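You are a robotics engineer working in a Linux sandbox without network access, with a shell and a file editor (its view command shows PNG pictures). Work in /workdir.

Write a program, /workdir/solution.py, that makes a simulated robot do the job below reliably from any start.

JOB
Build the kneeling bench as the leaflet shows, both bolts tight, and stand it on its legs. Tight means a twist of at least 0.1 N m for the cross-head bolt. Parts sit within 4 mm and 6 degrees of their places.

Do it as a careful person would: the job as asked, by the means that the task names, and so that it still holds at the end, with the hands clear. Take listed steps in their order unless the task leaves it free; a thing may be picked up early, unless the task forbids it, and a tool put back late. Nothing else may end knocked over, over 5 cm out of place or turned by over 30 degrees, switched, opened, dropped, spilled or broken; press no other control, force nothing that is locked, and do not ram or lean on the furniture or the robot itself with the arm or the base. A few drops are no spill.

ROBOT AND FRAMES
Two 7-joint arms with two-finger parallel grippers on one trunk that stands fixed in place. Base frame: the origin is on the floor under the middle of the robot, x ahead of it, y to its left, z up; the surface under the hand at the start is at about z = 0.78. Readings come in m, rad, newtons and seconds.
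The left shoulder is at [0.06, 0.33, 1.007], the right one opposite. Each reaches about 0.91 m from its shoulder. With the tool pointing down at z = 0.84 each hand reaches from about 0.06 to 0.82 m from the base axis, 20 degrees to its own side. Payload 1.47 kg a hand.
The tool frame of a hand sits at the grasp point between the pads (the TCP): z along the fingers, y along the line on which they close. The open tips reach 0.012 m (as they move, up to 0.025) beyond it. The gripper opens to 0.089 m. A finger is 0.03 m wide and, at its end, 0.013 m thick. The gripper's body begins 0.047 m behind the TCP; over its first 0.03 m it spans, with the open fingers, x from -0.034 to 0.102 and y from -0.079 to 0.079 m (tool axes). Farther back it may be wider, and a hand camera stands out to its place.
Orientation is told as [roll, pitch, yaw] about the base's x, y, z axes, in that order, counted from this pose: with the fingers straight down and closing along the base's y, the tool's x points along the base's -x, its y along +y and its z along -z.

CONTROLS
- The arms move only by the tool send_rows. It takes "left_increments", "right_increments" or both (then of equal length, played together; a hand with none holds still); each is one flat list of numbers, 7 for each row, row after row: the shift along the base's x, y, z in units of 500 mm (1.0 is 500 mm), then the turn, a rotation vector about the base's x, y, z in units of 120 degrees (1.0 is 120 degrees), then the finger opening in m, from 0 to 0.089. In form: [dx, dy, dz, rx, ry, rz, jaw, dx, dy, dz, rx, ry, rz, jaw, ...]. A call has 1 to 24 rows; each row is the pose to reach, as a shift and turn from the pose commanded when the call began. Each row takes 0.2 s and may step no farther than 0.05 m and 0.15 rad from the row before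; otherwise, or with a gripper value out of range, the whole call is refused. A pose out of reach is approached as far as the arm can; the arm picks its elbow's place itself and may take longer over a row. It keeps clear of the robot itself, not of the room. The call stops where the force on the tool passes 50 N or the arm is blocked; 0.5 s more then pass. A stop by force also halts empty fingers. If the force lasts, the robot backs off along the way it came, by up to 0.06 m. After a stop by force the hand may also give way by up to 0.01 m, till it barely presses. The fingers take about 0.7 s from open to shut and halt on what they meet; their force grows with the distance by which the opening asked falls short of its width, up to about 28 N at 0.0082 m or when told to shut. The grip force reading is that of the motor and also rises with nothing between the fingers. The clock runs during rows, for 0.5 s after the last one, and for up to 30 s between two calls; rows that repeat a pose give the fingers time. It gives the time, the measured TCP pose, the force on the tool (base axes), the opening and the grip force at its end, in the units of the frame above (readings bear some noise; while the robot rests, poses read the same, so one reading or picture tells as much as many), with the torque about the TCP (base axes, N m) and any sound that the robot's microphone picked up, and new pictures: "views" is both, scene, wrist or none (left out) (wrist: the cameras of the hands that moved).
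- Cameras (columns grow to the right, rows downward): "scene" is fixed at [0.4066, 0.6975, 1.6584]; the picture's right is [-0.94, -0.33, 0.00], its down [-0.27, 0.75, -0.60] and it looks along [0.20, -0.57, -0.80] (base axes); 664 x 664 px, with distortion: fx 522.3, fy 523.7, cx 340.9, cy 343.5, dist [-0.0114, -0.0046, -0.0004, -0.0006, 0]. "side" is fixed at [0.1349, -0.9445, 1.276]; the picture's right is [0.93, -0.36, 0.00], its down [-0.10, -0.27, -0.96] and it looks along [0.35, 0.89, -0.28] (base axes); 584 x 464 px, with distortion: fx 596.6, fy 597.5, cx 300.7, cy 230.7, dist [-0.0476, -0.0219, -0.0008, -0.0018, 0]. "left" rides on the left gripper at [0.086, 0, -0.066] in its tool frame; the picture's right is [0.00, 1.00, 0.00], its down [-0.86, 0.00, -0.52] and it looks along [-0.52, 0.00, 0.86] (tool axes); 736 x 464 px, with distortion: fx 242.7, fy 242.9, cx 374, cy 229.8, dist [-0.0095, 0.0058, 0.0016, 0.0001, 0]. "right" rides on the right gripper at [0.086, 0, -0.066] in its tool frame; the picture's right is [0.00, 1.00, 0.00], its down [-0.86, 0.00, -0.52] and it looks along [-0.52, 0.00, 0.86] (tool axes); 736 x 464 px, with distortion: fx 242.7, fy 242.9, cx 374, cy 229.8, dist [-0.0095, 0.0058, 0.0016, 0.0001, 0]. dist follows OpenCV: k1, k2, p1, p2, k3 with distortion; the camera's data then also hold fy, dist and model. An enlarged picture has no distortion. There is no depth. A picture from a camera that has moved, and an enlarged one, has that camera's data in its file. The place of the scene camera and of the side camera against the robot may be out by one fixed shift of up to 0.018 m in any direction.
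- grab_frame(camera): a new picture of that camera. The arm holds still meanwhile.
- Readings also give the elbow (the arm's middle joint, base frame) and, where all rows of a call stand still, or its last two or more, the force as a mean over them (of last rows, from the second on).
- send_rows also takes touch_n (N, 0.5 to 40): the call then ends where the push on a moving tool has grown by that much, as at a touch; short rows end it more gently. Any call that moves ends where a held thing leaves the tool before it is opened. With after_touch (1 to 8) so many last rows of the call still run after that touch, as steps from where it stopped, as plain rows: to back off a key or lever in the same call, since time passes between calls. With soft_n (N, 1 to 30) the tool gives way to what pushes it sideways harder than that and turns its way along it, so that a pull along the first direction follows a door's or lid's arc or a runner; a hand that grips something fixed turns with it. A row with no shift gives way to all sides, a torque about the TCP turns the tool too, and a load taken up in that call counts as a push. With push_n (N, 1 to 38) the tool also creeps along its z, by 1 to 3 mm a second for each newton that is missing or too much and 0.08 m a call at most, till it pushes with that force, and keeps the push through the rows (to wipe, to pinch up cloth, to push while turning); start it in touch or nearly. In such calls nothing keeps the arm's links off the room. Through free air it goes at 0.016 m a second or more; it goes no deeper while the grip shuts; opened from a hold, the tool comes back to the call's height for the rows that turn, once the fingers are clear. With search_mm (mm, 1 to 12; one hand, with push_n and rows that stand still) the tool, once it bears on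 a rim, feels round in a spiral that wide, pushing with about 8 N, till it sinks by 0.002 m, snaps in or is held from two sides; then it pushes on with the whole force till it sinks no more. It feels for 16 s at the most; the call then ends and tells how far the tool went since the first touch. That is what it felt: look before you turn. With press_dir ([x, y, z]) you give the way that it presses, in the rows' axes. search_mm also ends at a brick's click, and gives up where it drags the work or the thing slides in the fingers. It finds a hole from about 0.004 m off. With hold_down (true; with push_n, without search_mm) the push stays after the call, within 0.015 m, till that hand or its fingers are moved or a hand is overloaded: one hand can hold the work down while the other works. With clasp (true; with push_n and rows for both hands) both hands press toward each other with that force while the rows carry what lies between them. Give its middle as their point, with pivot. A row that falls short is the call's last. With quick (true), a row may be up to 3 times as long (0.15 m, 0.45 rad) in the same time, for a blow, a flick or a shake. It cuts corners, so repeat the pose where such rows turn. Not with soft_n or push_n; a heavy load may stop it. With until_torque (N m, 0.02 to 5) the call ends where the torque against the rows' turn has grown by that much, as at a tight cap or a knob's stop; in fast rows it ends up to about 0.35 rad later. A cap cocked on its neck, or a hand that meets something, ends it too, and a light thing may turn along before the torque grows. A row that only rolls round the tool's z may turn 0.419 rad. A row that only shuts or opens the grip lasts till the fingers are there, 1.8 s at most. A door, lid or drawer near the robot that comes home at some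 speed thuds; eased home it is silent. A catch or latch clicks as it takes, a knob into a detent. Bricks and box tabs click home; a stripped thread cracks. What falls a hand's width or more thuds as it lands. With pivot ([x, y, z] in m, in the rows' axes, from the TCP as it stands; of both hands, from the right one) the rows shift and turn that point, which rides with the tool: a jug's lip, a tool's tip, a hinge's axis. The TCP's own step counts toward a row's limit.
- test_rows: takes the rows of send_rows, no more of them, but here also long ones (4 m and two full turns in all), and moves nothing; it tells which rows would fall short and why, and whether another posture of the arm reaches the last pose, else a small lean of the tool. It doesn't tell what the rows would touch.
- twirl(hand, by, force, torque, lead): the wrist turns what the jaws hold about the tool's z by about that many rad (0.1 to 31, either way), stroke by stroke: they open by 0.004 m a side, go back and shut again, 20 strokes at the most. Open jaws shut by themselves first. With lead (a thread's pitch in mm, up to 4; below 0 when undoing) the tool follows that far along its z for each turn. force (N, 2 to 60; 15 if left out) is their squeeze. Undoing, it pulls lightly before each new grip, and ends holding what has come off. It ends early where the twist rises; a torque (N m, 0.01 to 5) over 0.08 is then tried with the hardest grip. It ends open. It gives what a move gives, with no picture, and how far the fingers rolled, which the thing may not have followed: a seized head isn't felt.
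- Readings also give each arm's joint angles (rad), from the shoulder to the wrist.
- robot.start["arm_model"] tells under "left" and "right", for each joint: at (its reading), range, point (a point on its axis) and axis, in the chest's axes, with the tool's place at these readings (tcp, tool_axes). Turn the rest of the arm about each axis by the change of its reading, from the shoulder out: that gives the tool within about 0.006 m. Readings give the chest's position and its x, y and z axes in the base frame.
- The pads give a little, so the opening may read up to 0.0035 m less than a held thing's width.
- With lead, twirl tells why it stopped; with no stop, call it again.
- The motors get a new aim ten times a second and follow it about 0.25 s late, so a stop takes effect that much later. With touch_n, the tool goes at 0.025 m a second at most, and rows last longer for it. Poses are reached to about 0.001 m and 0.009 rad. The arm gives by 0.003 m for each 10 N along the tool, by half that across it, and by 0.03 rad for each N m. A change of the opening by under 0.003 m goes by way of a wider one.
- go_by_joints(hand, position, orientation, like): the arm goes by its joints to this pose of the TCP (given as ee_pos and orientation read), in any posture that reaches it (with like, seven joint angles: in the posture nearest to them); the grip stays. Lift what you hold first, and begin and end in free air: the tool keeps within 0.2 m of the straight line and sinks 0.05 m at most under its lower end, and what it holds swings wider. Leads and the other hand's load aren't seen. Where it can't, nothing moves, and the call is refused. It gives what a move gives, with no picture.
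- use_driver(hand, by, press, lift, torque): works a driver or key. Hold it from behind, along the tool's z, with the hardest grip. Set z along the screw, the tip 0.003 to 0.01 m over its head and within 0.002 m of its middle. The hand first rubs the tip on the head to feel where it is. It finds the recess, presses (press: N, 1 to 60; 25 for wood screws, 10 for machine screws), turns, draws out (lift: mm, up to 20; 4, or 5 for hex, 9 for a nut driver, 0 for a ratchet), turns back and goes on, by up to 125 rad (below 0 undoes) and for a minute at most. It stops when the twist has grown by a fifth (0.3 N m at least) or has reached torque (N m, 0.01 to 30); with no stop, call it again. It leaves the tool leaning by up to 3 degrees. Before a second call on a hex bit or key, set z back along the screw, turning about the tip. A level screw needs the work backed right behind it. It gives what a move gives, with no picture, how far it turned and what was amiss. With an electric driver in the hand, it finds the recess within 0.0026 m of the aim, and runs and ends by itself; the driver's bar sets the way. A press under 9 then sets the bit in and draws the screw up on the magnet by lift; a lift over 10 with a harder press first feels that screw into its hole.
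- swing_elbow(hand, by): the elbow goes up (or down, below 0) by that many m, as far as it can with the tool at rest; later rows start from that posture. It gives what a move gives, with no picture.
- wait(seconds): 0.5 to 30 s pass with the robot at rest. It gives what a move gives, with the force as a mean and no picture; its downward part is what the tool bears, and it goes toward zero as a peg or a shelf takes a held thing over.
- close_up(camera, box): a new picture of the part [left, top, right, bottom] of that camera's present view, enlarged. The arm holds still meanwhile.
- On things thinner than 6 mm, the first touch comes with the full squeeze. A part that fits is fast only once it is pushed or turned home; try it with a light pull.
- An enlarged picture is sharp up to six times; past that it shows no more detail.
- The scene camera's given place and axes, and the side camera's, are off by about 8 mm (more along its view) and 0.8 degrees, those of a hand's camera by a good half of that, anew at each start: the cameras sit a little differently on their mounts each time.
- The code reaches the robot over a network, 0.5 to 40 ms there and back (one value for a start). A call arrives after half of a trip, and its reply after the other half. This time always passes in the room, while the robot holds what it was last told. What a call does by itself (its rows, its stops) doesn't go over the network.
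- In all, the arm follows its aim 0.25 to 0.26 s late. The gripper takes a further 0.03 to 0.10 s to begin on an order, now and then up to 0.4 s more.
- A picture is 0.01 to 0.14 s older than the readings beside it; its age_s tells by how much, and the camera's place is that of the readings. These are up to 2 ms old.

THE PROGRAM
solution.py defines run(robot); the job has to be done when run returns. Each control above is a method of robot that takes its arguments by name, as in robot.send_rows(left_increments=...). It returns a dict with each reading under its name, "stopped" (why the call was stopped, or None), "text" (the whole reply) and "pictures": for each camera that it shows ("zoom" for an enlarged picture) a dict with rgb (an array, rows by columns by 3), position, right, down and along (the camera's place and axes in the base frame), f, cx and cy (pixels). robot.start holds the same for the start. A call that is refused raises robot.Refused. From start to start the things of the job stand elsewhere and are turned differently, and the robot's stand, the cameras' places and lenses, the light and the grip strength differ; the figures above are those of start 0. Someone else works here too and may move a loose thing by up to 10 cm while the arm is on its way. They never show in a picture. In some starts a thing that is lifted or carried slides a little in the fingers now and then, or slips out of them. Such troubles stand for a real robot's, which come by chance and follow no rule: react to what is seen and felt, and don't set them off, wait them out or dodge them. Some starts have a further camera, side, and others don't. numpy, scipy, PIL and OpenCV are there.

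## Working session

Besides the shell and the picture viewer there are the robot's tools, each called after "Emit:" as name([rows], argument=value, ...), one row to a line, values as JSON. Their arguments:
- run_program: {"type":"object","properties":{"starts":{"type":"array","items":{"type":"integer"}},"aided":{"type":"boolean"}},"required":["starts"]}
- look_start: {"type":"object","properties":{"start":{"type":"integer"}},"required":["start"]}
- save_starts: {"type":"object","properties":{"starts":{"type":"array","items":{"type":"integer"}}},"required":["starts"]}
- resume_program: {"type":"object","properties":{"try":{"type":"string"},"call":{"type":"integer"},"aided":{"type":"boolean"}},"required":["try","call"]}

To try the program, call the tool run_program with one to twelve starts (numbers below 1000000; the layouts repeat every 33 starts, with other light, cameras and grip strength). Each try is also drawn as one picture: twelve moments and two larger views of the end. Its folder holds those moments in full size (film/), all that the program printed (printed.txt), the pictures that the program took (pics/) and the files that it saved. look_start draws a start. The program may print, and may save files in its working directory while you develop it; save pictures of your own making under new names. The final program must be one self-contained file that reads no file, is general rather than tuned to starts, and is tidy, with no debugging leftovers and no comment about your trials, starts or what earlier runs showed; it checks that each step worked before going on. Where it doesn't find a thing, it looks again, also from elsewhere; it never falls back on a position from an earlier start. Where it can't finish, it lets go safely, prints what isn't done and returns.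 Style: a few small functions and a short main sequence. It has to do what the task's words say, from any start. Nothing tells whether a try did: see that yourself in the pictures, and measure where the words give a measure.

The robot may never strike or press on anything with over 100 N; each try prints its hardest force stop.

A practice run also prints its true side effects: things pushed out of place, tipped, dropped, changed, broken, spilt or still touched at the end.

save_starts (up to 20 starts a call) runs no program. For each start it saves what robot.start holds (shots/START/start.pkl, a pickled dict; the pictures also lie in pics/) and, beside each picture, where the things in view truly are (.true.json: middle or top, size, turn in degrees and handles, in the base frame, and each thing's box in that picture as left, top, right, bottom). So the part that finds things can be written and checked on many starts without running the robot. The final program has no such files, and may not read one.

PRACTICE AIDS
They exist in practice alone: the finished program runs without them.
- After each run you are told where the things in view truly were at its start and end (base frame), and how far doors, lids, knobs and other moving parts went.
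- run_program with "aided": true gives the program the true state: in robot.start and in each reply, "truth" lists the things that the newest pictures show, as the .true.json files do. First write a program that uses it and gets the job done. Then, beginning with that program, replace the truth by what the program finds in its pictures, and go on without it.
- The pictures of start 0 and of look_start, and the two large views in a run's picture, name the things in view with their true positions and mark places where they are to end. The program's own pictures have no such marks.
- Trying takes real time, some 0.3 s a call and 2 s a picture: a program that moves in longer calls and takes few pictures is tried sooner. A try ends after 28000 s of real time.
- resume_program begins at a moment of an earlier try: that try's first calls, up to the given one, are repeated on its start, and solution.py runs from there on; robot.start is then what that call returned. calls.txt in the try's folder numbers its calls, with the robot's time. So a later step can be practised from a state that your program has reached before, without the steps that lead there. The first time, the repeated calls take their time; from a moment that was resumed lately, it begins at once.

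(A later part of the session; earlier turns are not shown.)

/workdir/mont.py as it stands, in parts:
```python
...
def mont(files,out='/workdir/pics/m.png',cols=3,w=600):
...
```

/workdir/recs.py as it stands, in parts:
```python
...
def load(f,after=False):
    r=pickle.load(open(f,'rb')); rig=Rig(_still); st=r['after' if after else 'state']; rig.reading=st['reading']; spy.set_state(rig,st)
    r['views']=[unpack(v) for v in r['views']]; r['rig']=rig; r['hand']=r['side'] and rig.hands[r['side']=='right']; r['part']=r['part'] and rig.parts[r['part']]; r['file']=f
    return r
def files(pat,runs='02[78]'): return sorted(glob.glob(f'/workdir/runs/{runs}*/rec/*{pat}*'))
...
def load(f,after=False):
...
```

```bash
cd /workdir && cat src/g_steps.py
```

```text
# ---------------------------------------------------------------- picking up and putting in

def approach(rig, part, plan_for, rise):
    """Bring the best hand over a part, looking again until the part is where it was thought to be."""
    for _ in range(5):
        plan = plan_for()
        if plan.hand is None:
            raise Trouble(f"no hand can get at the {part.kind.name}")
        plan.hand.jaw, expected = part.kind.jaw, plan.ways[0][0]
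        part.put(expected, part.carrier)
        travel(plan.hand, expected @ plan.grip + UP * rise)
        sight(plan.hand, part)
        if part.pose.near(expected, 0.008):
            return plan
    raise Trouble(f"the {part.kind.name} does not stay in its place")


def close_on(hand, part, grip, width):
    """Go down to a grip and shut the fingers, which centre the part between them."""
    goal = part.pose @ grip
    hand.settle(goal.at_height(hand.pose.p[2]))
    if hand.move(goal + UP * 0.002, 0.025, touch_n=6):
        raise Trouble(f"the fingers met something above the {part.kind.name}")
    hand.settle(goal)
    hand.grip(0)
    if not -0.004 < hand.opening - width < 0.003:
        raise Trouble(f"the fingers did not close on the {part.kind.name}")
    part.put(hand.pose @ grip.inv + level_error(hand, goal), hand)


def level_error(hand, goal):
    """What the hand is off its goal, but for the closing direction."""
    error = goal.p - hand.pose.p
    return error - (error @ hand.pose.y) * hand.pose.y


def pick(rig, part, plan_for, rise, lift):
    plan = approach(rig, part, plan_for, rise)
    close_on(plan.hand, part, plan.grip, part.kind.width)
    plan.hand.shift(UP * lift, 0.05)
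    sight_held(plan.hand)
    return plan


def bring(hand, goal_for):
    """Carry the held part to a place, and check both its hold and the seat once more there."""
    travel(hand, goal_for() @ hand.held.local.inv)
    sight_held(hand)
    sight_seat(hand)


def insert(hand, goal, way, depth, force, offsets):
    """Feel the held part into an opening that begins so deep before a goal; on the rim, try a little aside."""
    part = hand.held
    to_go = lambda: (goal.p - part.pose.p) @ way
    for offset in offsets:
        before = goal + (offset - way * (depth + 0.003))
        hand.settle(before @ part.local.inv, before @ part.kind.lead)
        hand.shift(way * (to_go() - depth + 0.007), 0.015, touch_n=force)
        if to_go() < depth - 0.0045:
            hand.shift(way * (to_go() + 0.001), 0.025, touch_n=1.5 * force)
            return
        hand.shift(way * (to_go() - depth - 0.003))
    raise Trouble(f"the {part.kind.name} does not go in")


def let_go(hand, pose, carrier, rise):
    """Open the fingers on a part that now rests in a pose, and draw them up."""
    part = hand.held
    hand.grip(part.kind.jaw)
    part.put(pose, carrier)
    hand.shift(UP * rise)


def around(a, b, count):
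    """Offsets in steps of two vectors, nearest first."""
    steps = sorted(itertools.product(range(-3, 4), repeat=2), key=lambda step: np.hypot(step[0], 1.1 * step[1]))
    return [i * a + j * b for i, j in steps[:1] + steps[:count]]


def next_move(parts, places, plan_for):
    """The part and place to begin with, so that all parts can be brought to a place each."""
    cost = {(i, j): plan_for(part, place).cost for i, part in enumerate(parts) for j, place in enumerate(places)}
    pairs = min((list(enumerate(order)) for order in itertools.permutations(range(len(places)), len(parts))),
                key=lambda pairs: sum(min(cost[pair], 1e3) for pair in pairs))
    i, j = min(pairs, key=cost.get)
    return parts[i], places[j]


def open_places(rig, kind, places):
    """The loose parts of a kind, and the places on the seat that none of them has yet."""
    fitted = [part.local.p for part in rig.all(kind) if part.carrier]
    return ([part for part in rig.all(kind) if not part.carrier],
            [place for place in places if all(length(place - other) > 0.03 for other in fitted)])


# ---------------------------------------------------------------- the steps of the leaflet

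def set_legs(rig):
    """Both legs go into their slots with the tall edge away from the robot."""
    seat = rig.one(SEAT)
    grips = [pinch(UP * depth, yaw, lean) for yaw in (np.pi / 2, -np.pi / 2)
             for depth, lean in ((0.117, 0), (0.12, 0.15), (0.124, 0.3), (0.12, -0.15), (0.124, -0.3), (0.13, 0.45))]
    plan_for = lambda leg, slot: choose(rig, leg, grips, upright_ways(leg, leg.pose, 0.075),
                                        upright_ways(leg, seat.pose @ Pose(slot), 0.075))
    while open_places(rig, LEG, SLOTS)[0]:
        leg, slot = next_move(*open_places(rig, LEG, SLOTS), plan_for)
        hand = pick(rig, leg, lambda: plan_for(leg, slot), 0.075, 0.031).hand
        bring(hand, lambda: seat.pose @ Pose(slot + UP * 0.032))
        goal = seat.pose @ Pose(slot)
        insert(hand, goal, -UP, SLOT_DEPTH, 3.5, around(0.0006 * goal.x, 0.0013 * goal.y, 21))
        let_go(hand, goal, seat, 0.075)
        confirm(hand, leg)


# Places of the bar's middle along the seat: its nose meets the first leg, the first push ends, it meets the second.
FIRST_LEG, THROUGH, SECOND_LEG = -0.352, -0.135, -0.032
OVERHANG = 0.1


def bar_grips(offsets, sides, leans):
    return [pinch(np.array([offset, 0, -0.0055]), side, lean) for offset in offsets for side in sides for lean in leans]


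def in_mortise(end, along):
    """The bar's pose on the seat with its middle so far along, coming from one end (-1 or 1)."""
    return flat([-end * along, 0, MORTISE], 0 if end < 0 else np.pi)


def crowding(rig, pose):
    """How close the bar would come to other things in a pose; infinite if it would touch them."""
    free = gaps(placed(BAR.boxes, pose), rig.boxes(rig.one(BAR)))
    return np.sum((0.01 / free) ** 2) if free.min() > 0.005 else np.inf


def plan_threading(rig, source):
    """The hand and grip that take the bar from a pose and push it in from one end of the seat."""
    seat, bar = rig.one(SEAT), rig.one(BAR)
    lanes = [[seat.pose @ in_mortise(end, along) for along in (FIRST_LEG - 0.02, THROUGH)] for end in (-1, 1)]
    return choose(rig, bar, bar_grips([-OVERHANG], [np.pi], [-0.18]), upright_ways(bar, source, 0.06),
                  [lane for lane in lanes if crowding(rig, lane[0]) < np.inf])


def pass_bar(rig):
    """Lay the bar across the seat, where the hand that is to thread it can take it."""
    seat, bar = rig.one(SEAT), rig.one(BAR)
    grips = [(grip, cost + 30 * abs(grip.p[0]))
             for grip, cost in bar_grips((0, -0.04, -0.08), (0, np.pi), (0, 0.2, -0.2, 0.35))]
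    plan_to = lambda spot: choose(rig, bar, grips, upright_ways(bar, bar.pose, 0.06),
                                  upright_ways(bar, seat.pose @ spot, 0.05))

    def cost(spot):
        onward = crowding(rig, seat.pose @ spot + UP * 0.012) + plan_threading(rig, seat.pose @ spot).cost
        return onward + plan_to(spot).cost if onward < np.inf else np.inf

    spot = min((flat([0, y, 0.009], yaw) for y in (0.025, 0.045) for yaw in (0.85, 1.0, 1.15, np.pi / 2, -1.0)), key=cost)
    plan = pick(rig, bar, lambda: plan_to(spot), 0.06, 0.03)
    spot = seat.pose.inv @ plan.ways[1][0]
    bring(plan.hand, lambda: seat.pose @ spot + UP * 0.025)
    plan.hand.move((seat.pose @ spot + -UP * 0.004) @ bar.local.inv, 0.025, touch_n=3)
    let_go(plan.hand, seat.pose @ spot, None, 0.06)


def start_bar(rig):
    """Push the bar through the first leg until its nose rests on the seat."""
    seat, bar = rig.one(SEAT), rig.one(BAR)
    if plan_threading(rig, bar.pose).cost > 8:
        pass_bar(rig)
    plan = pick(rig, bar, lambda: plan_threading(rig, bar.pose), 0.06, 0.025)
    hand, end = plan.hand, np.sign((seat.pose.inv @ plan.ways[1][0]).p[0])
    bring(hand, lambda: seat.pose @ in_mortise(end, FIRST_LEG - 0.02))
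    thread_bar(hand, end, FIRST_LEG, THROUGH)
    droop = np.arctan2(BAR_RESTS - 0.009, THROUGH - FIRST_LEG - 2 * LEG_FACE)
    rests = seat.pose @ in_mortise(end, THROUGH) + UP * (BAR_RESTS - MORTISE)
    let_go(hand, rests.turned(rests.y * droop, seat.pose @ [end * (0.16 - LEG_FACE), 0, 0.01]), seat, 0.06)


def thread_bar(hand, end, touching, along):
    """Feel the held bar's nose into the mortise that it is about to touch, and push it on."""
    seat = hand.rig.one(SEAT)
    entered = seat.pose @ in_mortise(end, touching + 0.014)
    insert(hand, entered, entered.x, 0.014, 2.5, around(0.002 * UP, 0.002 * entered.y, 13))
    slide_bar(hand, end, along)


def slide_bar(hand, end, along):
    goal = hand.rig.one(SEAT).pose @ in_mortise(end, along)
    if hand.shift(((goal.p - hand.held.pose.p) @ goal.x) * goal.x, 0.025, touch_n=3):
        raise Trouble("the locking bar jams")


def centre_bar(rig):
    """Draw the bar on from between the legs, stroke by stroke, until its holes lie over the inserts."""
    seat, bar = rig.one(SEAT), rig.one(BAR)
    for _ in range(6):
        end = -np.sign(bar.local.x[0])
        along = -end * bar.local.p[0]
        if length(bar.local @ BAR_HOLES - in_mortise(end, 0) @ BAR_HOLES).max() < 0.0016 and along > -0.005:
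            return
        goal = min(0.0, along + 0.118)
        middle = -(along + goal) / 2
        grips = (bar_grips([middle + 0.026], [np.pi], [0]) + bar_grips([middle - 0.026], [0], [0]))
        plan = approach(rig, bar, lambda: choose(rig, bar, grips, [[bar.pose, bar.pose + UP * 0.06]],
                                                 [[seat.pose @ in_mortise(end, goal)]]), 0.06)
        hand = plan.hand
        close_on(hand, bar, plan.grip, BAR.width)
        sight_held(hand)
        along = -end * (seat.pose.inv @ bar.pose).p[0]
        hand.settle(seat.pose @ in_mortise(end, along) @ bar.local.inv)
        if along < SECOND_LEG - 0.006:
            slide_bar(hand, end, min(goal, SECOND_LEG - 0.006))
        if along < SECOND_LEG < goal:
            thread_bar(hand, end, SECOND_LEG, goal)
        rests = seat.pose @ in_mortise(end, goal) + UP * (BAR_RESTS - MORTISE)
        hand.settle(rests @ bar.local.inv + UP * 0.0005)
        let_go(hand, rests, seat, 0.06)
        sight_bar(hand)
    raise Trouble("the bar's holes do not come over the inserts")


def fit_bar(rig):
    if not rig.one(BAR).carrier:
        start_bar(rig)
    centre_bar(rig)


def set_bolts(rig):
    """Both bolts go through the bar's holes onto the inserts."""
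    seat, bar = rig.one(SEAT), rig.one(BAR)
    grips = [pinch(-0.0075 * UP, 0, lean, -0.018 * lean) for lean in (0, 0.15, 0.3, 0.45)]
    holes = [at_height(hole, BOLT_LOOSE) for hole in bar.local @ BAR_HOLES]
    plan_for = lambda bolt, hole: choose(rig, bolt, grips, upright_ways(bolt, bolt.pose, 0.05),
                                         upright_ways(bolt, seat.pose @ Pose(hole), 0.05))
    while open_places(rig, BOLT, holes)[0]:
        bolt, hole = next_move(*open_places(rig, BOLT, holes), plan_for)
        plan = pick(rig, bolt, lambda: plan_for(bolt, hole), 0.05, 0.03)
        hand, place = plan.hand, seat.pose.inv @ plan.ways[1][0]
        bring(hand, lambda: seat.pose @ place + UP * 0.04)
        goal = seat.pose @ place
        insert(hand, goal, -UP, 0.0295, 2.5, around(0.0008 * X, 0.0008 * Y, 13))
        let_go(hand, goal, seat, 0.05)
        confirm(hand, bolt)


def drive(hand, bolt):
    """Set the driver's tip in a bolt's head and lean on it, which runs the motor, until it sinks no more."""
    driver = hand.held
    for offset in around(0.0012 * X, 0.0012 * Y, 4):
        above = flat(bolt.pose.p + offset + UP * 0.003, heading(driver.pose.x))
        hand.settle(above @ driver.local.inv, above.p)
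        hand.shift(-UP * 0.016, 0.02, touch_n=3)
        for push in range(10):
            before = hand.pose.p[2]
            hand.follow([hand.pose] * 8, push_n=11, press_dir=list(-UP))
            if push and before - hand.pose.p[2] < 0.0004:
                break
        hand.shift(UP * 0.03, 0.04)
        sight_held(hand)
        if is_tight(hand, bolt):
            return
    raise Trouble("a bolt does not draw tight")


def tighten(rig):
    """The electric driver draws both bolts tight and goes back into its block."""
    driver = rig.one(DRIVER)
    loose = [bolt for bolt in rig.all(BOLT) if bolt.local.p[2] > BOLT_TIGHT + 0.002]
    grips = [pinch(UP * depth, 0, lean) for depth, lean in ((0.1625, 0), (0.165, 0.12), (0.167, 0.24))]
    over = lambda bolt: upright_ways(bolt, bolt.pose, 0.03)
    plan = pick(rig, driver, lambda: choose(rig, driver, grips, upright_ways(driver, driver.pose, 0.085),
                                            *map(over, loose)), 0.075, 0.085)
    hand, home = plan.hand, flat(at_height(driver.pose.p, DRIVER_TIP), heading(driver.pose.x))
    for bolt in sorted(loose, key=lambda bolt: -length(bolt.pose.p - home.p)):
        way = best_ways(hand, driver, plan.grip, [over(bolt)])[1][0]
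        bring(hand, lambda: Pose(bolt.pose.p + UP * 0.03, way[0].R))
        drive(hand, bolt)
    travel(hand, (home + UP * 0.09) @ driver.local.inv)
    sight_held(hand)
    insert(hand, home, -UP, 0.064, 3.5, around(0.002 * X, 0.002 * Y, 13))
    let_go(hand, home, None, 0.075)


# ---------------------------------------------------------------- turning the bench over

ON_SIDE, STANDING = np.radians(95.9), np.radians(172.1)
PROFILE = np.array([(0, y, z) for y, z in ((0.08, 0), (-0.08, 0), (0.08, -0.02), (-0.08, -0.02),
                                           (0.065, 0.144), (-0.065, 0.162))])


def rolled(base, angle, clear=0.0):
    """The seat's frame with the bench rolled toward the robot by an angle, centred over a place on the table."""
    R = turn(-angle * X)
    outline = PROFILE @ R.T
    return base @ Pose([0, -(outline[:, 1].min() + outline[:, 1].max()) / 2, clear - outline[:, 2].min()], R)


def can_follow(hand, poses):
    sparse = [poses[round(k)] for k in np.linspace(0, len(poses) - 1, 24)]
    return "every row is in reach" in hand.rig.robot.test_rows(**hand.rows(sparse))["text"]


def roll_options(rig, base, angles, grips, back):
    """Ways to roll the bench through some angles that touch nothing: cost, hand, grip and where it ends."""
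    seat = rig.one(SEAT)
    bench, others = rig.riders(seat), rig.boxes(seat)[1:]
    for along, across, yaw in itertools.product((0, 0.04, -0.04), (0, -0.02, -0.04), (0, 0.15, -0.15)):
        shift = np.array([along, across, 0])
        poses = roll_poses(base, shift, yaw, angles)[::3]
        free = gaps(np.concatenate([placed(bench, pose) for pose in poses[1:]]), others)
        if free.min() < 0.004:
            continue
        for hand, (grip, cost) in itertools.product(rig.hands, grips):
            tool = [pose @ grip for pose in poses]
            tool += [tool[0] + UP * 0.08, tool[-1] @ Pose(-UP * back)]
            reach = min(hand.spare_reach(pose) for pose in tool)
            room = gaps(np.concatenate([hand.boxes(pose, 0.05) for pose in tool]), others)
            if reach > 0.005 and room.min() > 0.004:
                cost += (0.03 / reach) ** 2 + np.sum((0.01 / free) ** 2) + 12 * length(shift) + 5 * abs(yaw)
                yield cost + (hand.roll(tool[0]) / 2.3) ** 4, hand, grip, shift, yaw


def roll_poses(base, shift, yaw, angles):
    shares = np.linspace(0, 1, 25)
    return [rolled(base @ flat(share * shift, share * yaw), angles[0] + share * (angles[1] - angles[0]), 0.007)
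            for share in shares]


def way_out(hand, pose, back):
    """Poses that draw the open fingers back off the bench, and then up while they swing to point down."""
    free = pose @ Pose(-UP * back)
    return glide(pose, free, 0.05) + glide(free, hand.drawn_in(tool_down(at_height(free.p, TRAVEL), tool_yaw(free))), 0.12)


def roll_bench(rig, start, end, short, grips, width, back):
    """Lift the bench a little, roll it from one resting angle almost to the next, and set it down."""
    seat = rig.one(SEAT)
    base = lambda: seat.pose @ rolled(Pose(), start).inv
    for hand in rig.hands:
        park(hand)
    for _, hand, grip, shift, yaw in sorted(roll_options(rig, base(), (start, end - short), grips, back),
                                            key=first)[:60]:
        hand.jaw, above = width + 0.022, seat.pose @ grip + UP * 0.08
        tool = [pose @ grip for pose in roll_poses(base(), shift, yaw, (start, end - short))]
        if can_follow(hand, route(hand, above) + tool + way_out(hand, tool[-1], back)):
            break
    else:
        raise Trouble("no hand can turn the bench")
    travel(hand, above)
    sight_bench(hand, start)
    place = base()
    close_on(hand, seat, grip, width)
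    poses = [pose @ seat.local.inv for pose in roll_poses(place, shift, yaw, (start, end - short))]
    hand.settle(poses[0])
    hand.follow(poses[1:])
    hand.shift(-UP * 0.03, 0.02, touch_n=6)
    hand.grip(width + 0.022)
    seat.put(rolled(place @ flat(shift, yaw), end))
    hand.follow(way_out(hand, hand.pose, back))


def stand_up(rig):
    """Two quarter turns toward the robot: by the bar onto its side, then by the seat's edge onto its legs."""
    seat = rig.one(SEAT)
    if seat.pose.z[2] > 0.5:
        grips = [pinch(UP * 0.0035, yaw, lean) for yaw in (0, np.pi) for lean in (0, 0.2, -0.2)]
        roll_bench(rig, 0, ON_SIDE, 0.05, grips, BAR.width, 0.04)
    edge = Pose([0, -0.08, -0.01], turn(X * np.pi / 2))
    grips = [(edge @ grip, cost / 3) for grip, cost in
             (pinch(-UP * depth, yaw, lean) for yaw in (0, np.pi)
              for depth, lean in ((0.056, 0), (0.05, 0.25), (0.05, -0.25), (0.044, 0.5), (0.044, -0.5)))]
    roll_bench(rig, ON_SIDE, STANDING, 0.015, grips, 0.02, 0.065)
```

```bash
cd /workdir && cat stubs.py spy.py fake.py recs.py t_held.py solution.py
```

```text
import spy,core
from spy import *
from fake import from_truth,complete
def corners(part): return np.concatenate([b[0]+np.array(list(itertools.product((-1,1),repeat=3)))@b[1:] for b in part.boxes])
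def both(hand,part,m=.02):
    v=[hand.look()]; T=list(spy.SPY.truth)
    if part.kind in (BOLT,): v.append(hand.look(corners(part),m))
    elif part.kind is DRIVER: v.append(hand.look([part.pose.p,part.pose@[0,0,.09]],.025))
    elif part.kind is LEG and part.carrier is hand:
        c=corners(part); c=c[np.argsort(c[:,2])[:4]]; v.append(hand.look(c[np.argsort(-(c@hand.pose.x))[:2]],.025))
    spy.SPY.truth=T+spy.SPY.truth
    return v
def find_seat(rig):
    views=[];T=[]
    for cam in rig.robot.start['pictures']:
        views.append(rig.hands[cam=='right'].look() if cam in SHOULDERS else View(rig.robot.grab_frame(camera=cam)['pictures'][cam])); T+=spy.SPY.truth
    rig.parts.append(from_truth([t for t in spy.SPY.all if t['name']=='bench seat'][-1]))
    record('find_seat',rig,None,None,views,truth=T,cams=list(rig.robot.start['pictures']))
old_cal=core.calibrate
def calibrate(hand):
    seen=[]; ol=hand.look
    def look(*a): seen.append(ol(*a)); return seen[-1]
    hand.look=look; b=state(hand.rig); r,n=old_cal(hand); del hand.look
    log('cal',hand.side,n,r.x,'rms',np.sqrt(np.mean(r.fun[:2*n]**2)).round(2),err(hand.rig.one(SEAT))); record('cal',hand.rig,hand,None,seen,b)
def survey(rig,views):
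    T={}
    for t in spy.SPY.all[::-1]:
        if sum(1 for k in T if k[0]==t['name'])<(2 if t['name'] in('bench leg','cross-head bolt') else 1) and all(k[0]!=t['name'] or length(np.array(k[1])-t['centre'])>.012 for k in T): T[(t['name'],tuple(t['centre']))]=t
    new=[p for p in map(from_truth,T.values()) if p and p.kind is not SEAT]
    rig.parts=complete(rig.parts+new); log('survey',[(p.kind.name,p.pose.p[:2].tolist()) for p in rig.parts[2:]],[(t['name'],t['centre']) for t in T.values() if 'mat' in t['name'] or 'leaf' in t['name']])
    fixed=[View(rig.robot.grab_frame(camera=c)['pictures'][c]) for c in('scene',)]
    record('survey',rig,None,None,views+fixed,truth=list(T.values()))
def sight(hand,part):
    b=state(hand.rig); v=both(hand,part); log('sight',part.kind.name,err(part)); t=true_of(part)
    if t is None or length(part.pose@CENTRE[part.kind.name]-t['centre'])>.04:
        hand.rig.robot.grab_frame(camera='scene'); t=true_of(part) or t
    d=t['centre']-part.pose@CENTRE[part.kind.name]
    if length(d)>.004: log('MOVED',part.kind.name,d,t); print('moved',part.kind.name,np.round(d,3),t['tilt'])
    if not part.carrier:
        per=2*np.pi/part.kind.turns; dy=0 if part.kind is BOLT else (np.radians(t['yaw'])+(np.pi if part.kind is LEG else 0)-heading(part.pose.x)+per/2)%per-per/2
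        if length(d)>.0015: part.put(flat(part.pose.p+d*[1,1,0],heading(part.pose.x)+dy))
    record('sight',hand.rig,hand,part,v,b)
def sight_held(hand):
    part=hand.held; b=state(hand.rig); v=both(hand,part,.008); log('held',part.kind.name,err(part),'jaw',hand.opening); t=true_of(part)
    d=t['centre']-part.pose@CENTRE[part.kind.name] if t else np.zeros(3)
    if part.kind is BAR and t and abs(d[2])>.0015 and abs(part.local.p[0])>.03:
        arm=(part.pose.p-hand.pose.p)@part.pose.x; log('PITCH',d,t); print('pitched bar',np.round(d,3),t['tilt'])
        part.put(part.pose.turned(-part.pose.y*np.arcsin(np.clip(d[2]/arm,-1,1)),hand.pose@[0,0,.012]),hand); d=t['centre']-part.pose.p
    if .0008<length(d)<=.002: part.put(part.pose+(d@hand.pose.x)*hand.pose.x,hand)
    if length(d)>.002:
        log('SLID',d,t); print('slid',part.kind.name,np.round(d,3),t['tilt']); part.put(part.pose+d,hand)
    record('held',hand.rig,hand,part,v,b)
    if length(d)>.04 or t is None: raise Trouble('lost')
def sight_seat(hand):
    seat=hand.rig.one(SEAT); b=state(hand.rig); v=[hand.look()]; log('seat',err(seat)); t=true_of(seat)
    if t and length(t['centre']-seat.pose@[0,0,-.01])>.0012: log('MOVED seat'); seat.put(from_truth(t).pose)
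    record('seat',hand.rig,hand,seat,v,b)
def overview(hand):
    seat=hand.rig.one(SEAT); travel(hand,lookout(hand,seat.pose.p,1.03,0,.3)); v=[hand.look()]; T=spy.SPY.truth
    v.append(hand.look(seat.pose@(INSERTS+UP*.03),.03)); spy.SPY.truth=T
    return v
def confirm(hand,part):
    b=state(hand.rig); v=both(hand,part); log('confirm',part.kind.name,err(part)); record('confirm',hand.rig,hand,part,v,b)
def sight_bar(hand):
    bar=hand.rig.one(BAR); v=overview(hand); b=state(hand.rig); log('bar',err(bar)); t=true_of(bar); d=t['centre']-bar.pose.p
    if length(d)>.0014: bar.put(bar.pose+(d@bar.pose.x)*bar.pose.x,bar.carrier)
    record('bar',hand.rig,hand,bar,v,b)
def sight_bench(hand,angle):
    seat=hand.rig.one(SEAT); b=state(hand.rig); v=[hand.look()]; log('bench',err(seat)); t=true_of(seat); d=t['centre']-seat.pose@[0,0,-.01]
    if length(d)>.002: seat.put(seat.pose+d*[1,1,0])
    record('bench',hand.rig,hand,seat,v,b,angle=angle)
def is_tight(hand,bolt):
    b=state(hand.rig); v=[hand.look(bolt.pose.p,.02)]; t=true_of(bolt); log('tight?',t['centre'],t['foot_top_z'],t['yaw']); record('tight',hand.rig,hand,bolt,v,b)
    if t['foot_top_z'][1]<.8335: bolt.put(bolt.pose.at_height(SEAT_TOP+BOLT_TIGHT),bolt.carrier); return True
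for n in 'find_seat calibrate survey sight sight_held sight_seat confirm sight_bar sight_bench is_tight'.split(): setattr(core,n,globals()[n])
trace('close_on','let_go','insert','drive','roll_bench')
"""development wrapper: logs calls, keeps the truth, records what the perception saw"""
import os,sys,pickle,time,copy,traceback
import numpy as np, cv2
import core
from core import *
np.set_printoptions(precision=4,suppress=True,linewidth=220)
LOG=open('log.txt','w') if '/runs/' in os.getcwd() else sys.stdout
NAMES={'seat':'bench seat','leg':'bench leg','locking bar':'locking bar','bolt':'cross-head bolt','electric driver':'electric cross screwdriver'}
CENTRE={'seat':[0,0,-.01],'leg':[0,0,.087],'locking bar':[0,0,0],'bolt':[0,0,-.0195],'electric driver':[0,0,.153]}
class Spy:
    def __init__(s,robot):
        s._r=robot; s.start=robot.start; s.truth=robot.start.get('truth',[]); s.all=list(s.truth); s.n=0; s.t=0; s.Refused=robot.Refused; s.views=[]; s.k=0
    def __getattr__(s,name):
        f=getattr(s._r,name)
        def call(**kw):
            r=f(**kw); s.n+=1; s.t=r.get('time_s',s.t)
            if r.get('pictures'): s.truth=r.get('truth',[]); s.all+=s.truth
            if name=='send_rows':
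                h='left' if 'left_increments' in kw else 'right'
                ex=[l[:150] for l in r['text'].split('\n') if not l.startswith(('left_','right_','chest','time_s','left joints','right joints','stops so far','truth'))]
                ex=[l.replace("the force on the tool changed by as much as was asked",'touch')[:60] if 'as much as was' in l else l for l in ex]
                if ex or 'push_n' in kw or 'touch_n' in kw:
                    log('    ',h[0],{k:v for k,v in kw.items() if 'incr' not in k and k!='press_dir'},r[h+'_ee_pos'],'F',r.get(h+'_mean force',r[h+'_force']),'M',r[h+'_moment'],'jaw',r[h+'_opening'],*ex)
            if name=='test_rows' and 'every row' not in r['text']: log('     test',r['text'][:170].replace('\n',' '))
            return r
        return call
SPY=None
def log(*a): print(f'{SPY.n:3d} {SPY.t:5.1f}' if SPY else '',*a,file=LOG,flush=True)
def true_of(part,truth=None):
    c=part.pose@CENTRE[part.kind.name]
    T=[t for t in (SPY.truth if truth is None else truth) if t['name']==NAMES[part.kind.name]]
    return min(T,key=lambda t:length(np.array(t['centre'])-c),default=None)
def err(part):
    t=true_of(part)
    return 'unseen' if t is None else f"err {np.round((part.pose@CENTRE[part.kind.name]-t['centre'])*1000,1)} yaw {np.degrees(heading(part.pose.x)):.1f}/{t['yaw']} tilt {np.degrees(np.arccos(min(1,part.pose.z[2]))):.1f}/{t['tilt']}"
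def state(rig):
    idx=lambda c: None if c is None else c.side if isinstance(c,Hand) else rig.parts.index(c)
    return dict(parts=[(p.kind.name,p.local.p,p.local.R,idx(p.carrier)) for p in rig.parts],
                reading={k:v for k,v in rig.reading.items() if k not in('pictures','truth','text','arm_model')},
                hands={h.side:(h.fix.copy(),h.jaw) for h in rig.hands},front=(rig.front.p,rig.front.R) if hasattr(rig,'front') else None)
def pack(v):
    d=dict(v.__dict__); d={k:d[k] for k in('rgb','mounted','f','centre','dist','size','camera')}
    d['rgb']=cv2.imencode('.png',d['rgb'],[cv2.IMWRITE_PNG_COMPRESSION,1])[1]
    for k in('mounted','camera'): d[k]=(d[k].p,d[k].R)
    return d
def record(kind,rig,hand,part,views,before=None,truth=None,**extra):
    os.makedirs('rec',exist_ok=True); SPY.k+=1
    pickle.dump(dict(kind=kind,side=hand and hand.side,part=part and rig.parts.index(part),views=[pack(v) for v in views],state=before or state(rig),after=state(rig),truth=SPY.truth if truth is None else truth,**extra),
                open(f"rec/{SPY.k:03d}_{kind}_{part.kind.name.split()[-1] if part else ''}.pkl",'wb'))
def trace(*names):
    for name in names:
        def wrap_(f,name=name):
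            def g(*a,**k):
                try: return f(*a,**k)
                finally: log(name,*[x.side if isinstance(x,Hand) else x.kind.name for x in a if isinstance(x,(Hand,Part))],*[f'{x.pose.p} lean {np.arccos(min(1,-x.pose.z[2])):.2f} roll {x.roll(x.pose):.1f} q7 {x.read("joint angles")[6]:.1f} jaw {x.opening}' for x in a[:1] if isinstance(x,Hand)])
            return g
        setattr(core,name,wrap_(getattr(core,name)))
def run(robot):
    global SPY
    SPY=Spy(robot); t=time.time()
    try: core.run(SPY); log('END')
    except Exception as e:
        log('FAIL',traceback.format_exc()[-900:]); print('FAIL',repr(e),[f.name for f in traceback.extract_tb(e.__traceback__)][2:])
    print(f'sim {SPY.t:.0f} real {time.time()-t:.0f}')
KINDS={k.name:k for k in vars(core).values() if isinstance(k,Kind)}
def set_state(rig,st):
    rig.parts=[Part(KINDS[n],Pose(p,R)) for n,p,R,c in st['parts']]
    for part,(n,p,R,c) in zip(rig.parts,st['parts']):
        part.carrier=None if c is None else rig.hands[c=='right'] if isinstance(c,str) else rig.parts[c]
    for h in rig.hands: h.fix,h.jaw=st['hands'][h.side]
    if st.get('front'): rig.front=Pose(*st['front'])
def resume(robot,rec):
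    global SPY
    import glob
    start=dict(robot.start)
    if 'left_ee_pos' not in start: start=dict(robot.wait(seconds=.5))
    start['pictures']={c:robot.grab_frame(camera=c)['pictures'][c] for c in('left','right')}
    SPY=Spy(robot); SPY.start=start; rig=Rig(SPY)
    set_state(rig,pickle.load(open(glob.glob('/workdir/runs/'+rec+'*')[0],'rb'))['after'])
    return rig
"""kinematic dry run of the planner on saved layouts"""
import sys,pickle,time,traceback
import numpy as np, core
from core import *
from lay import things
from scipy.spatial.transform import Rotation as Ro
def from_truth(t):
    n=t['name']; c=np.array(t['centre']); y=np.radians(t.get('yaw',0))
    if n=='bench seat':
        y=y if np.sin(y)>0 else y+np.pi
        return Part(SEAT,flat(at_height(c,SEAT_TOP),y))
    if n=='bench leg': return Part(LEG,flat(at_height(c,LEG_FOOT),y+np.pi))
    if n=='locking bar': return Part(BAR,flat(at_height(c,TABLE+.009),y))
    if n=='cross-head bolt': return Part(BOLT,flat(at_height(c,TABLE+.039),0))
    if n=='electric cross screwdriver': return Part(DRIVER,flat(at_height(c,DRIVER_TIP),y))
    if n=='cross screwdriver': return Part(HAND_DRIVER,flat(at_height(c,DRIVER_TIP),y))
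    if n=='tool block': return Part(TOOL_BLOCK,flat(at_height(c,TABLE),y))
    if n=='leg holder': return Part(HOLDER,flat(at_height(c,TABLE),y))
def complete(parts):
    k=lambda K:[p for p in parts if p.kind is K]
    seat=k(SEAT)[0].pose
    if not k(DRIVER): parts+= [Part(DRIVER,(seat@flat([.36,0,0])).at_height(DRIVER_TIP)),Part(HAND_DRIVER,(seat@flat([.36,-.083,0])).at_height(DRIVER_TIP))]
    if not k(TOOL_BLOCK):
        a,b=k(DRIVER)[0].pose.p,k(HAND_DRIVER)[0].pose.p; parts.append(Part(TOOL_BLOCK,flat(at_height((a+b)/2,TABLE),heading(b-a))))
    if not k(HOLDER):
        a,b=sorted(k(LEG),key=lambda l:-(l.pose.p@seat.x)); d=unit(b.pose.p-a.pose.p); parts.append(Part(HOLDER,flat(at_height(a.pose.p+.06*d,TABLE),heading(d))))
    return parts
class Fake:
    def __init__(s,n):
        s.start=pickle.load(open(f'shots/{n}/start.pkl','rb')); s.r=dict(s.start); s.t=0; s.calls=0; s.trace=[]
    def send_rows(s,touch_n=None,push_n=None,press_dir=None,**kw):
        for h in s.rig.hands:
            inc=kw.get(h.side+'_increments')
            if inc is None: continue
            inc=np.reshape(inc,(-1,7)); assert len(inc)<=24
            P=h.pose; prev=P
            for r in inc:
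                Q=Pose(P.p+r[:3]*.5,turn(r[3:6]*np.radians(120))@P.R)
                assert length(Q.p-prev.p)<=.05 and length(turn_vector(Q.R@prev.R.T))<=.15,('step',length(Q.p-prev.p)); prev=Q
                assert h.spare_reach(Q)>-.003,('reach',h.side,Q.p)
                s.trace.append((h.side,Q))
            s.r=dict(s.r); s.r[h.side+'_ee_pos']=list(Q.p); s.r[h.side+'_orientation']=list(Ro.from_matrix(Q.R@DOWNWARD).as_euler('xyz'))
            s.r[h.side+'_opening']=r[6] if r[6]>0 else s.width
            q=list(s.r[h.side+'_joint angles']); q[6]=h.sign*h.roll(Q); s.r[h.side+'_joint angles']=q
            s.t+=len(inc)*.2+.5; s.calls+=1
        s.r['stopped']=None; s.r['text']=''
        return s.r
    def test_rows(s,**kw): return {'text':'every row is in reach'}
def dry(n,parts=None,verbose=True):
    f=Fake(n); rig=Rig(f); f.rig=rig; out=[]
    rig.parts+=parts or complete([p for p in map(from_truth,{(t['name'],tuple(np.round(t['centre'],2))):t for t in things(n)}.values()) if p])
    for name in 'sight sight_held sight_seat confirm sight_bar sight_bench'.split(): setattr(core,name,lambda *a:None)
    core.is_tight=lambda *a:True
    def close_on(hand,part,grip,width):
        f.width=width; P=part.pose@grip
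        out.append(f"{part.kind.name[:3]}:{hand.side[0]} ln{np.arccos(min(1,-P.z[2])):.2f} r{hand.roll(P):.1f} s{hand.spare_reach(P)*1000:.0f}")
        old(hand,part,grip,width)
    old=dry.close_on; core.close_on=close_on
    t=time.time(); rig.front=rig.one(SEAT).pose
    try:
        for h in rig.hands: h.move(h.drawn_in(h.pose.at_height(max(h.pose.p[2],1.1))))
        for name,step in STEPS[1:]: step(rig)
        res='ok'
    except Exception as e:
        res='FAIL '+repr(e)+(traceback.format_exc()[-600:] if not isinstance(e,Trouble) else '')
    if verbose: print(n,res,f't={f.t:.0f} calls={f.calls} cpu={time.time()-t:.0f}',' | '.join(out),flush=True)
    return res
dry.close_on=core.close_on
if __name__=='__main__':
    for n in map(int,sys.argv[1:]): dry(n)
"""offline access to recorded views"""
import glob,pickle,cv2,numpy as np,core
from core import *
import spy
def unpack(d):
    v=View.__new__(View); v.__dict__.update(d); v.rgb=cv2.imdecode(d['rgb'],1); v.mounted=Pose(*d['mounted']); v.camera=Pose(*d['camera']); return v
class Still:
    def __init__(s): s.start=pickle.load(open('/workdir/shots/0/start.pkl','rb'))
_still=Still()
def load(f,after=False):
    r=pickle.load(open(f,'rb')); rig=Rig(_still); st=r['after' if after else 'state']; rig.reading=st['reading']; spy.set_state(rig,st)
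    r['views']=[unpack(v) for v in r['views']]; r['rig']=rig; r['hand']=r['side'] and rig.hands[r['side']=='right']; r['part']=r['part'] and rig.parts[r['part']]; r['file']=f
    return r
def files(pat,runs='02[78]'): return sorted(glob.glob(f'/workdir/runs/{runs}*/rec/*{pat}*'))
_load=load
def load(f,after=False):
    r=_load(f,after); h=r['hand']
    for v in r['views']:
        v.rig=r['rig']
        if not hasattr(v,'in_front'):
            if h is not None and r['kind']!='cal': v.in_front=h.boxes(h.pose,h.opening)
            else:
                P=v.mounted@r['rig'].hands[0].mount.inv; v.in_front=placed(gripper_boxes(OPEN),P)
    return r
def draw(view,parts,motion=Pose(),col=(0,255,255),im=None,up=1):
    if im is None: im=cv2.resize(view.rgb[...,::-1],None,fx=up,fy=up,interpolation=cv2.INTER_CUBIC)
    for part in parts:
        o=[p.boxes for p in view.rig.parts[1:] if p not in parts]+[np.zeros((0,4,3))]
        P,_=silhouette(view,part,motion,np.concatenate(o))
        for q in view.pixels(P): cv2.circle(im,tuple(np.round((q+.5)*up-.5).astype(int)),1,col,-1)
    return im
def terr(r,pose=None):
    part=r['part']; pose=pose or part.pose; c=pose@spy.CENTRE[part.kind.name]
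    T=[t for t in r['truth'] if t['name']==spy.NAMES[part.kind.name]]
    t=min(T,key=lambda t:length(np.array(t['centre'])-c)); per=180/max(1,part.kind.turns/2)
    return (c-t['centre'])*1000,(np.degrees(heading(pose.x))-t['yaw']+per/2)%per-per/2,t
np.set_printoptions(precision=2,suppress=True,linewidth=200)
from recs import *
import sys,time
kind=sys.argv[1]
for f in files('held_'+kind)[int(sys.argv[2]) if len(sys.argv)>2 else 0::int(sys.argv[3]) if len(sys.argv)>3 else 1]:
    r=load(f); h=r['hand']; p=r['part']; P=h.pose; t=time.time()
    R={'leg':(.03,.25),'bar':(.02,.15),'bolt':(.008,.3),'driver':(.02,.15)}[kind]
    pv=P@[0,0,.012]
    m0,q=fit(r['views'],[p],np.r_[shifts(P.y*.003),turns(P.x*.015,P.z*.015)],pv); L=p.local; p.put(m0@p.pose,h)
    m,q=fit(r['views'],[p],np.r_[shifts(P.x*R[0],P.z*R[0],P.y*.001),turns(P.y*R[1],P.x*.004,P.z*.004)],pv,12); p.local=L
    e0,_,tt=terr(r); e,_,_=terr(r,m@p.pose)
    print(f.split('/')[3][4:],f.split('/')[-1][:3],'q %.2f'%q,'move',(m@pv-pv)@P.R*1000,'%.2f'%np.degrees(turn_vector(m.R)@P.y),'err',e@P.R,'was',e0@P.R,'tilt',tt['tilt'],'%.2fs'%(time.time()-t))
import sys; sys.path.insert(0,"/workdir")
import spy,core
from spy import *
def run(robot):
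    rig=resume(robot,'028_start11/rec/008'); h=rig.hands[0]; seat=rig.one(SEAT); leg=h.held
    slot=min(SLOTS,key=lambda s:length(seat.pose@s-leg.pose.p)); goal=seat.pose@Pose(slot)
    for V,yaw,dy,end in ((1,0,0,-1),(1,.015,0,-1),(1,-.015,0,-1),(2,0,0,-1),(2,.015,0,-1),(2,-.015,0,1),(1,0,.0012,-1),(1,0,-.0012,-1),(2,0,.0012,-1),(2,0,-.0012,-1),(1,0,.0025,-1),(2,0,.0025,-1)):
        corner=np.array([0,end*.065,0]); out=[]
        depth=lambda: round(1000*(SEAT_TOP-(leg.pose@corner)[2]),1)
        for dx in (0,.0006,-.0006,0,.0012,-.0012,.0006,-.0006,.0018,-.0018):
            g=goal+(dx*goal.x+dy*goal.y); g=g.turned(UP*yaw,g@corner); t=g.turned(-end*g.x*.06,g@corner)
            b=t+UP*.015
            h.settle(b@leg.local.inv,b@corner)
            x=((goal.inv@leg.pose)@corner-corner)*1000
            touch=h.shift(-UP*(.0075-depth()/1000),.015,touch_n=3.5); out.append((x[:2].round(1).tolist(),depth(),touch))
            if depth()>4.5: break
            h.shift(UP*(depth()/1000+.003))
        if V==2:
            c=leg.pose@corner; touch=h.move(leg.pose.turned(end*g.x*.06,c)@leg.local.inv,.02,pivot=c,touch_n=3.5); out.append((touch,round(1000*((leg.pose@(-corner))[2]-SEAT_TOP),1)))
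        h.grip(.025); h.follow([h.pose]); spy.SPY.grab_frame(camera='left'); t=true_of(leg); s=true_of(seat)
        print(V,yaw,dy,end,str(out).replace('np.float64','').replace('False','F').replace('True','T'),t['foot_top_z'],t['tilt'],s['centre'][:2])
        h.grip(0); leg.put(goal if t['tilt']<1 else goal.turned(-end*g.x*np.radians(t['tilt']),goal@corner),h); h.shift(UP*.02,.05)
```

View /workdir/start0/pics/000_scene.png

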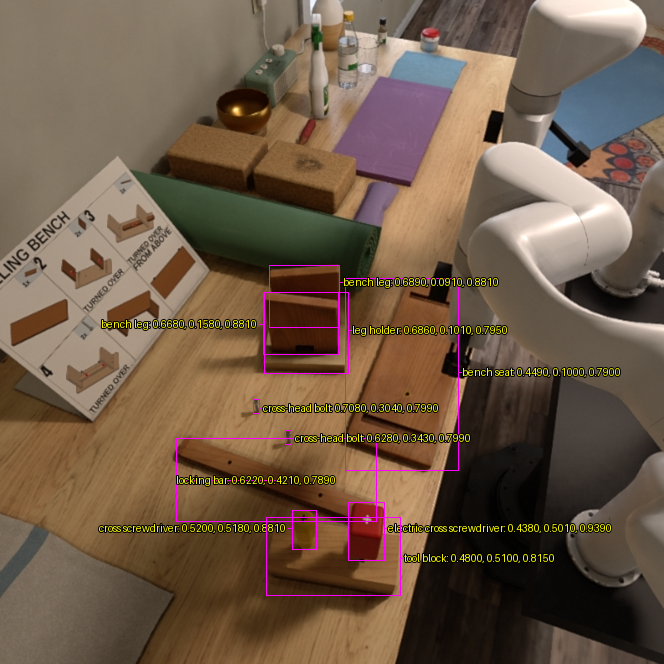

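```bash
cd /workdir && cat mont.py t_cov.py lay.py && ls runs runs/028_start11/rec runs/028_start3/rec shots/0 shots/0/* | head -150; df -h /workdir | tail -1
```

```text
import sys,glob,cv2,numpy as np
def mont(files,out='/workdir/pics/m.png',cols=3,w=600):
    ims=[]
    for f in files:
        im=cv2.imread(f) if isinstance(f,str) else f
        s=min(w/im.shape[1], w*464/736/im.shape[0]) if im.shape[1]>1.3*im.shape[0] else w/im.shape[1]
        im=cv2.resize(im,None,fx=s,fy=s,interpolation=cv2.INTER_AREA)
        if isinstance(f,str): cv2.putText(im,f.split('/')[-1][:-4],(4,16),0,.5,(0,255,255),1)
        ims.append(im)
    H=max(i.shape[0] for i in ims); rows=-(-len(ims)//cols)
    M=np.zeros((H*rows,w*cols,3),np.uint8)
    for k,i in enumerate(ims): M[k//cols*H:k//cols*H+i.shape[0],k%cols*w:k%cols*w+min(w,i.shape[1])]=i[:,:w]
    cv2.imwrite(out,M)
if __name__=='__main__':
    run=sorted(glob.glob(f'/workdir/runs/{sys.argv[1]}*'))[-1]
    fs=[sorted(glob.glob(f'{run}/pics/{int(n):03d}_*.png'))[0] for n in sys.argv[4:]]
    mont(fs,cols=int(sys.argv[2]),w=int(sys.argv[3]))
from recs import *
r=load(files('cal')[1]); rig=r['rig']; h=r['hand']; seat=flat([.42,.08,.8],np.pi/2); v=h.lens
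def cov(poses):
    J=[];n=0
    for P in poses:
        v.mounted=P@h.mount; v.in_front=h.boxes(P,OPEN)
        def f(x):
            v.adjust(x[:6]); S=flat(seat.p+[x[6],x[7],x[9]],np.pi/2+x[8]); return (v.pixels(S@INSERTS)/v.f)
        f0=f(np.zeros(10)); ok=v.shows(seat@INSERTS,np.zeros((0,4,3))); d=length(seat@INSERTS-v.camera.p); n+=ok.sum()
        j=np.array([(f(e*1e-5)-f0)/1e-5 for e in np.eye(10)]).transpose(1,2,0)
        J+=[j[k]/np.hypot(.0004,.00012/d[k]) for k in range(2) if ok[k]]
    J=np.concatenate(J+[np.diag([200,200,200,130,130,130,1,1,1,3000.])]); s=np.sqrt(np.diag(np.linalg.inv(J.T@J)))*1000
    print(n,'t',s[:3],'r',s[3:6],'seat',s[6:],'reach',np.array([h.spare_reach(P) for P in poses]).min().round(3))
cov([lookout(h,seat.p,z,ro,0) for ro,z in ((-2.0, 1.08), (-0.7, 1.05), (0.7, 1.1), (2.0, 1.05))])
def at(x,y,z,yaw,lean=0): return tool_down(seat@[x,y,z],np.pi/2+yaw,lean)
S=lambda *a:[at(*b) for b in a]
cov(S((0,0,.05,0),(0,0,.05,np.pi),(.15,0,.27,-np.pi/2),(-.15,0,.27,-np.pi/2)))
cov(S((0,0,.05,0),(0,0,.05,np.pi),(.15,0,.27,-np.pi/2),(-.15,0,.27,-np.pi/2),(0,.1,.27,-np.pi/2,.6)))
cov(S((0,0,.05,np.pi),(.15,0,.27,-np.pi/2),(-.15,0,.27,-np.pi/2),(0,.1,.27,-np.pi/2,.6)))
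cov(S((0,0,.05,np.pi),(0.13,0,.05,np.pi),(0,0,.27,np.pi),(.15,0,.27,-np.pi/2),(-.15,0,.27,-np.pi/2),(0,0,.27,-.5)))
cov(S((0,0,.05,np.pi),(0.13,0,.08,np.pi),(0,0,.27,np.pi),(-.1,0,.27,-np.pi/2),(.15,0,.27,-.7)))
cov(S((0,0,.05,np.pi),(0,0,.3,np.pi),(-.12,0,.27,-np.pi/2),(.15,0,.27,-np.pi/2),(0,0,.27,-.3)))
import json,glob,sys,pickle
import numpy as np, cv2
def things(s):
    seen={}
    for f in glob.glob(f'shots/{s}/pics/*.true.json'):
        for t in json.load(open(f))['things']:
            seen[(t['name'],tuple(t['centre']))]=t
    return list(seen.values())
if __name__=='__main__':
    tiles=[]
    for s in range(33):
        T=things(s)
        if not T: continue
        st=pickle.load(open(f'shots/{s}/start.pkl','rb'))
        im=np.full((330,450,3),255,np.uint8)
        P=lambda x,y:(int(270-y*330),int(325-x*330))
        for sy in (.33,-.33): cv2.circle(im,P(.06,sy),10,(0,0,0),2)
        for h in('left','right'): cv2.circle(im,P(*st[h+'_ee_pos'][:2]),4,(200,0,200),1)
        for t in T:
            c=t['centre']
            if 'size' in t:
                a=np.radians(t['yaw']); R=np.array([[np.cos(a),-np.sin(a)],[np.sin(a),np.cos(a)]])
                pts=[P(*(np.array(c[:2])+R@(np.array(t['size'][:2])/2*k))) for k in([1,1],[1,-1],[-1,-1],[-1,1])]
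                col=(0,0,255) if 'electric' in t['name'] else (0,160,200) if 'screwdriver' in t['name'] else (255,0,0) if 'bolt' in t['name'] else (0,60,120)
                cv2.polylines(im,[np.array(pts)],True,col,1)
            elif 'mat' in t['name']: cv2.circle(im,P(*c[:2]),18,(0,160,0),1)
        cv2.putText(im,str(s)+(' side' if 'side' in st['pictures'] else ''),(5,20),0,.6,(0,0,0),1)
        cv2.rectangle(im,(0,0),(449,329),(128,128,128))
        tiles.append(im)
        seat=[t for t in T if t['name']=='bench seat'][0]
        print(s, 'seat',seat['centre'][:2],seat['yaw'],'L',st['left_ee_pos'],'R',st['right_ee_pos'],'way',[t['now'] for t in T if 'way' in t['name']], [ (t['centre'],t['yaw']) for t in T if 'leaf' in t['name']])
    while len(tiles)%4: tiles.append(tiles[0]*0)
    cv2.imwrite('pics/lay.png',np.vstack([np.hstack(tiles[i:i+4]) for i in range(0,len(tiles),4)]))
shots/0/start.pkl

runs:
002_start0
003_start0
004_start0
005_start0
006_start0
007_start0
007_start1
007_start14
007_start15
007_start2
007_start5
007_start6
007_start8
008_start6
009_start6
010_start6
011_start6
012_start6
013_start6
014_start6
015_start6
016_start6
017_start6
018_start6
019_start6
020_start6
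021_start6
022_start1
022_start6
023_start6
024_start6
025_start6
026_start6
027_start10
027_start2
027_start3
027_start6
028_start0
028_start1
028_start11
028_start4
028_start5
028_start7
028_start8
028_start9
029_start11
030_start11
031_start11

runs/028_start11/rec:
001_find_seat_.pkl
002_cal_.pkl
003_cal_.pkl
004_survey_.pkl
005_sight_leg.pkl
006_held_leg.pkl
007_held_leg.pkl
008_seat_seat.pkl

shots/0:
pics
start.pkl

shots/0/pics:
000_left.json
000_left.png
000_left.true.json
000_right.json
000_right.png
000_right.true.json
000_scene.json
000_scene.png
000_scene.true.json
000_side.json
000_side.png
000_side.true.json
/dev/vda        252G  2.8G   79G   4% /ls: cannot access 'runs/028_start3/rec': No such file or directory
```

```bash
cd /workdir && cat > t_show.py <<'E'
from recs import *
from mont import mont
import sys
fs=files(sys.argv[1],sys.argv[2] if len(sys.argv)>2 else '02[78]')
ims=[]
for f in fs[int(sys.argv[3]):int(sys.argv[4])]:
    r=load(f)
    ims+=[v.rgb[...,::-1].copy() for v in r['views']]
mont(ims,cols=int(sys.argv[5]),w=int(sys.argv[6]))
E
python t_show.py survey '02[78]' 1 2 4 460; ls runs/027_start6/rec | tr '\n' ' '
```

```text
001_find_seat_.pkl 002_cal_.pkl 003_cal_.pkl 004_survey_.pkl 005_sight_leg.pkl 006_held_leg.pkl 007_held_leg.pkl 008_seat_seat.pkl 009_confirm_leg.pkl 010_sight_leg.pkl 011_held_leg.pkl 012_held_leg.pkl 013_seat_seat.pkl 014_confirm_leg.pkl 015_sight_bar.pkl 016_held_bar.pkl 017_held_bar.pkl 018_seat_seat.pkl 019_sight_bar.pkl 020_held_bar.pkl 021_held_bar.pkl 022_seat_seat.pkl 023_sight_bar.pkl 024_held_bar.pkl 025_bar_bar.pkl 026_sight_bar.pkl 027_held_bar.pkl 028_bar_bar.pkl 029_sight_bolt.pkl 030_held_bolt.pkl 031_held_bolt.pkl 032_seat_seat.pkl 033_confirm_bolt.pkl 034_sight_bolt.pkl 035_held_bolt.pkl 036_held_bolt.pkl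 037_seat_seat.pkl 038_confirm_bolt.pkl 039_sight_driver.pkl 040_held_driver.pkl 041_held_driver.pkl 042_seat_seat.pkl 043_held_driver.pkl 044_tight_bolt.pkl 045_held_driver.pkl 046_seat_seat.pkl 047_held_driver.pkl 048_tight_bolt.pkl 049_held_driver.pkl 050_bench_seat.pkl 051_bench_seat.pkl 
```

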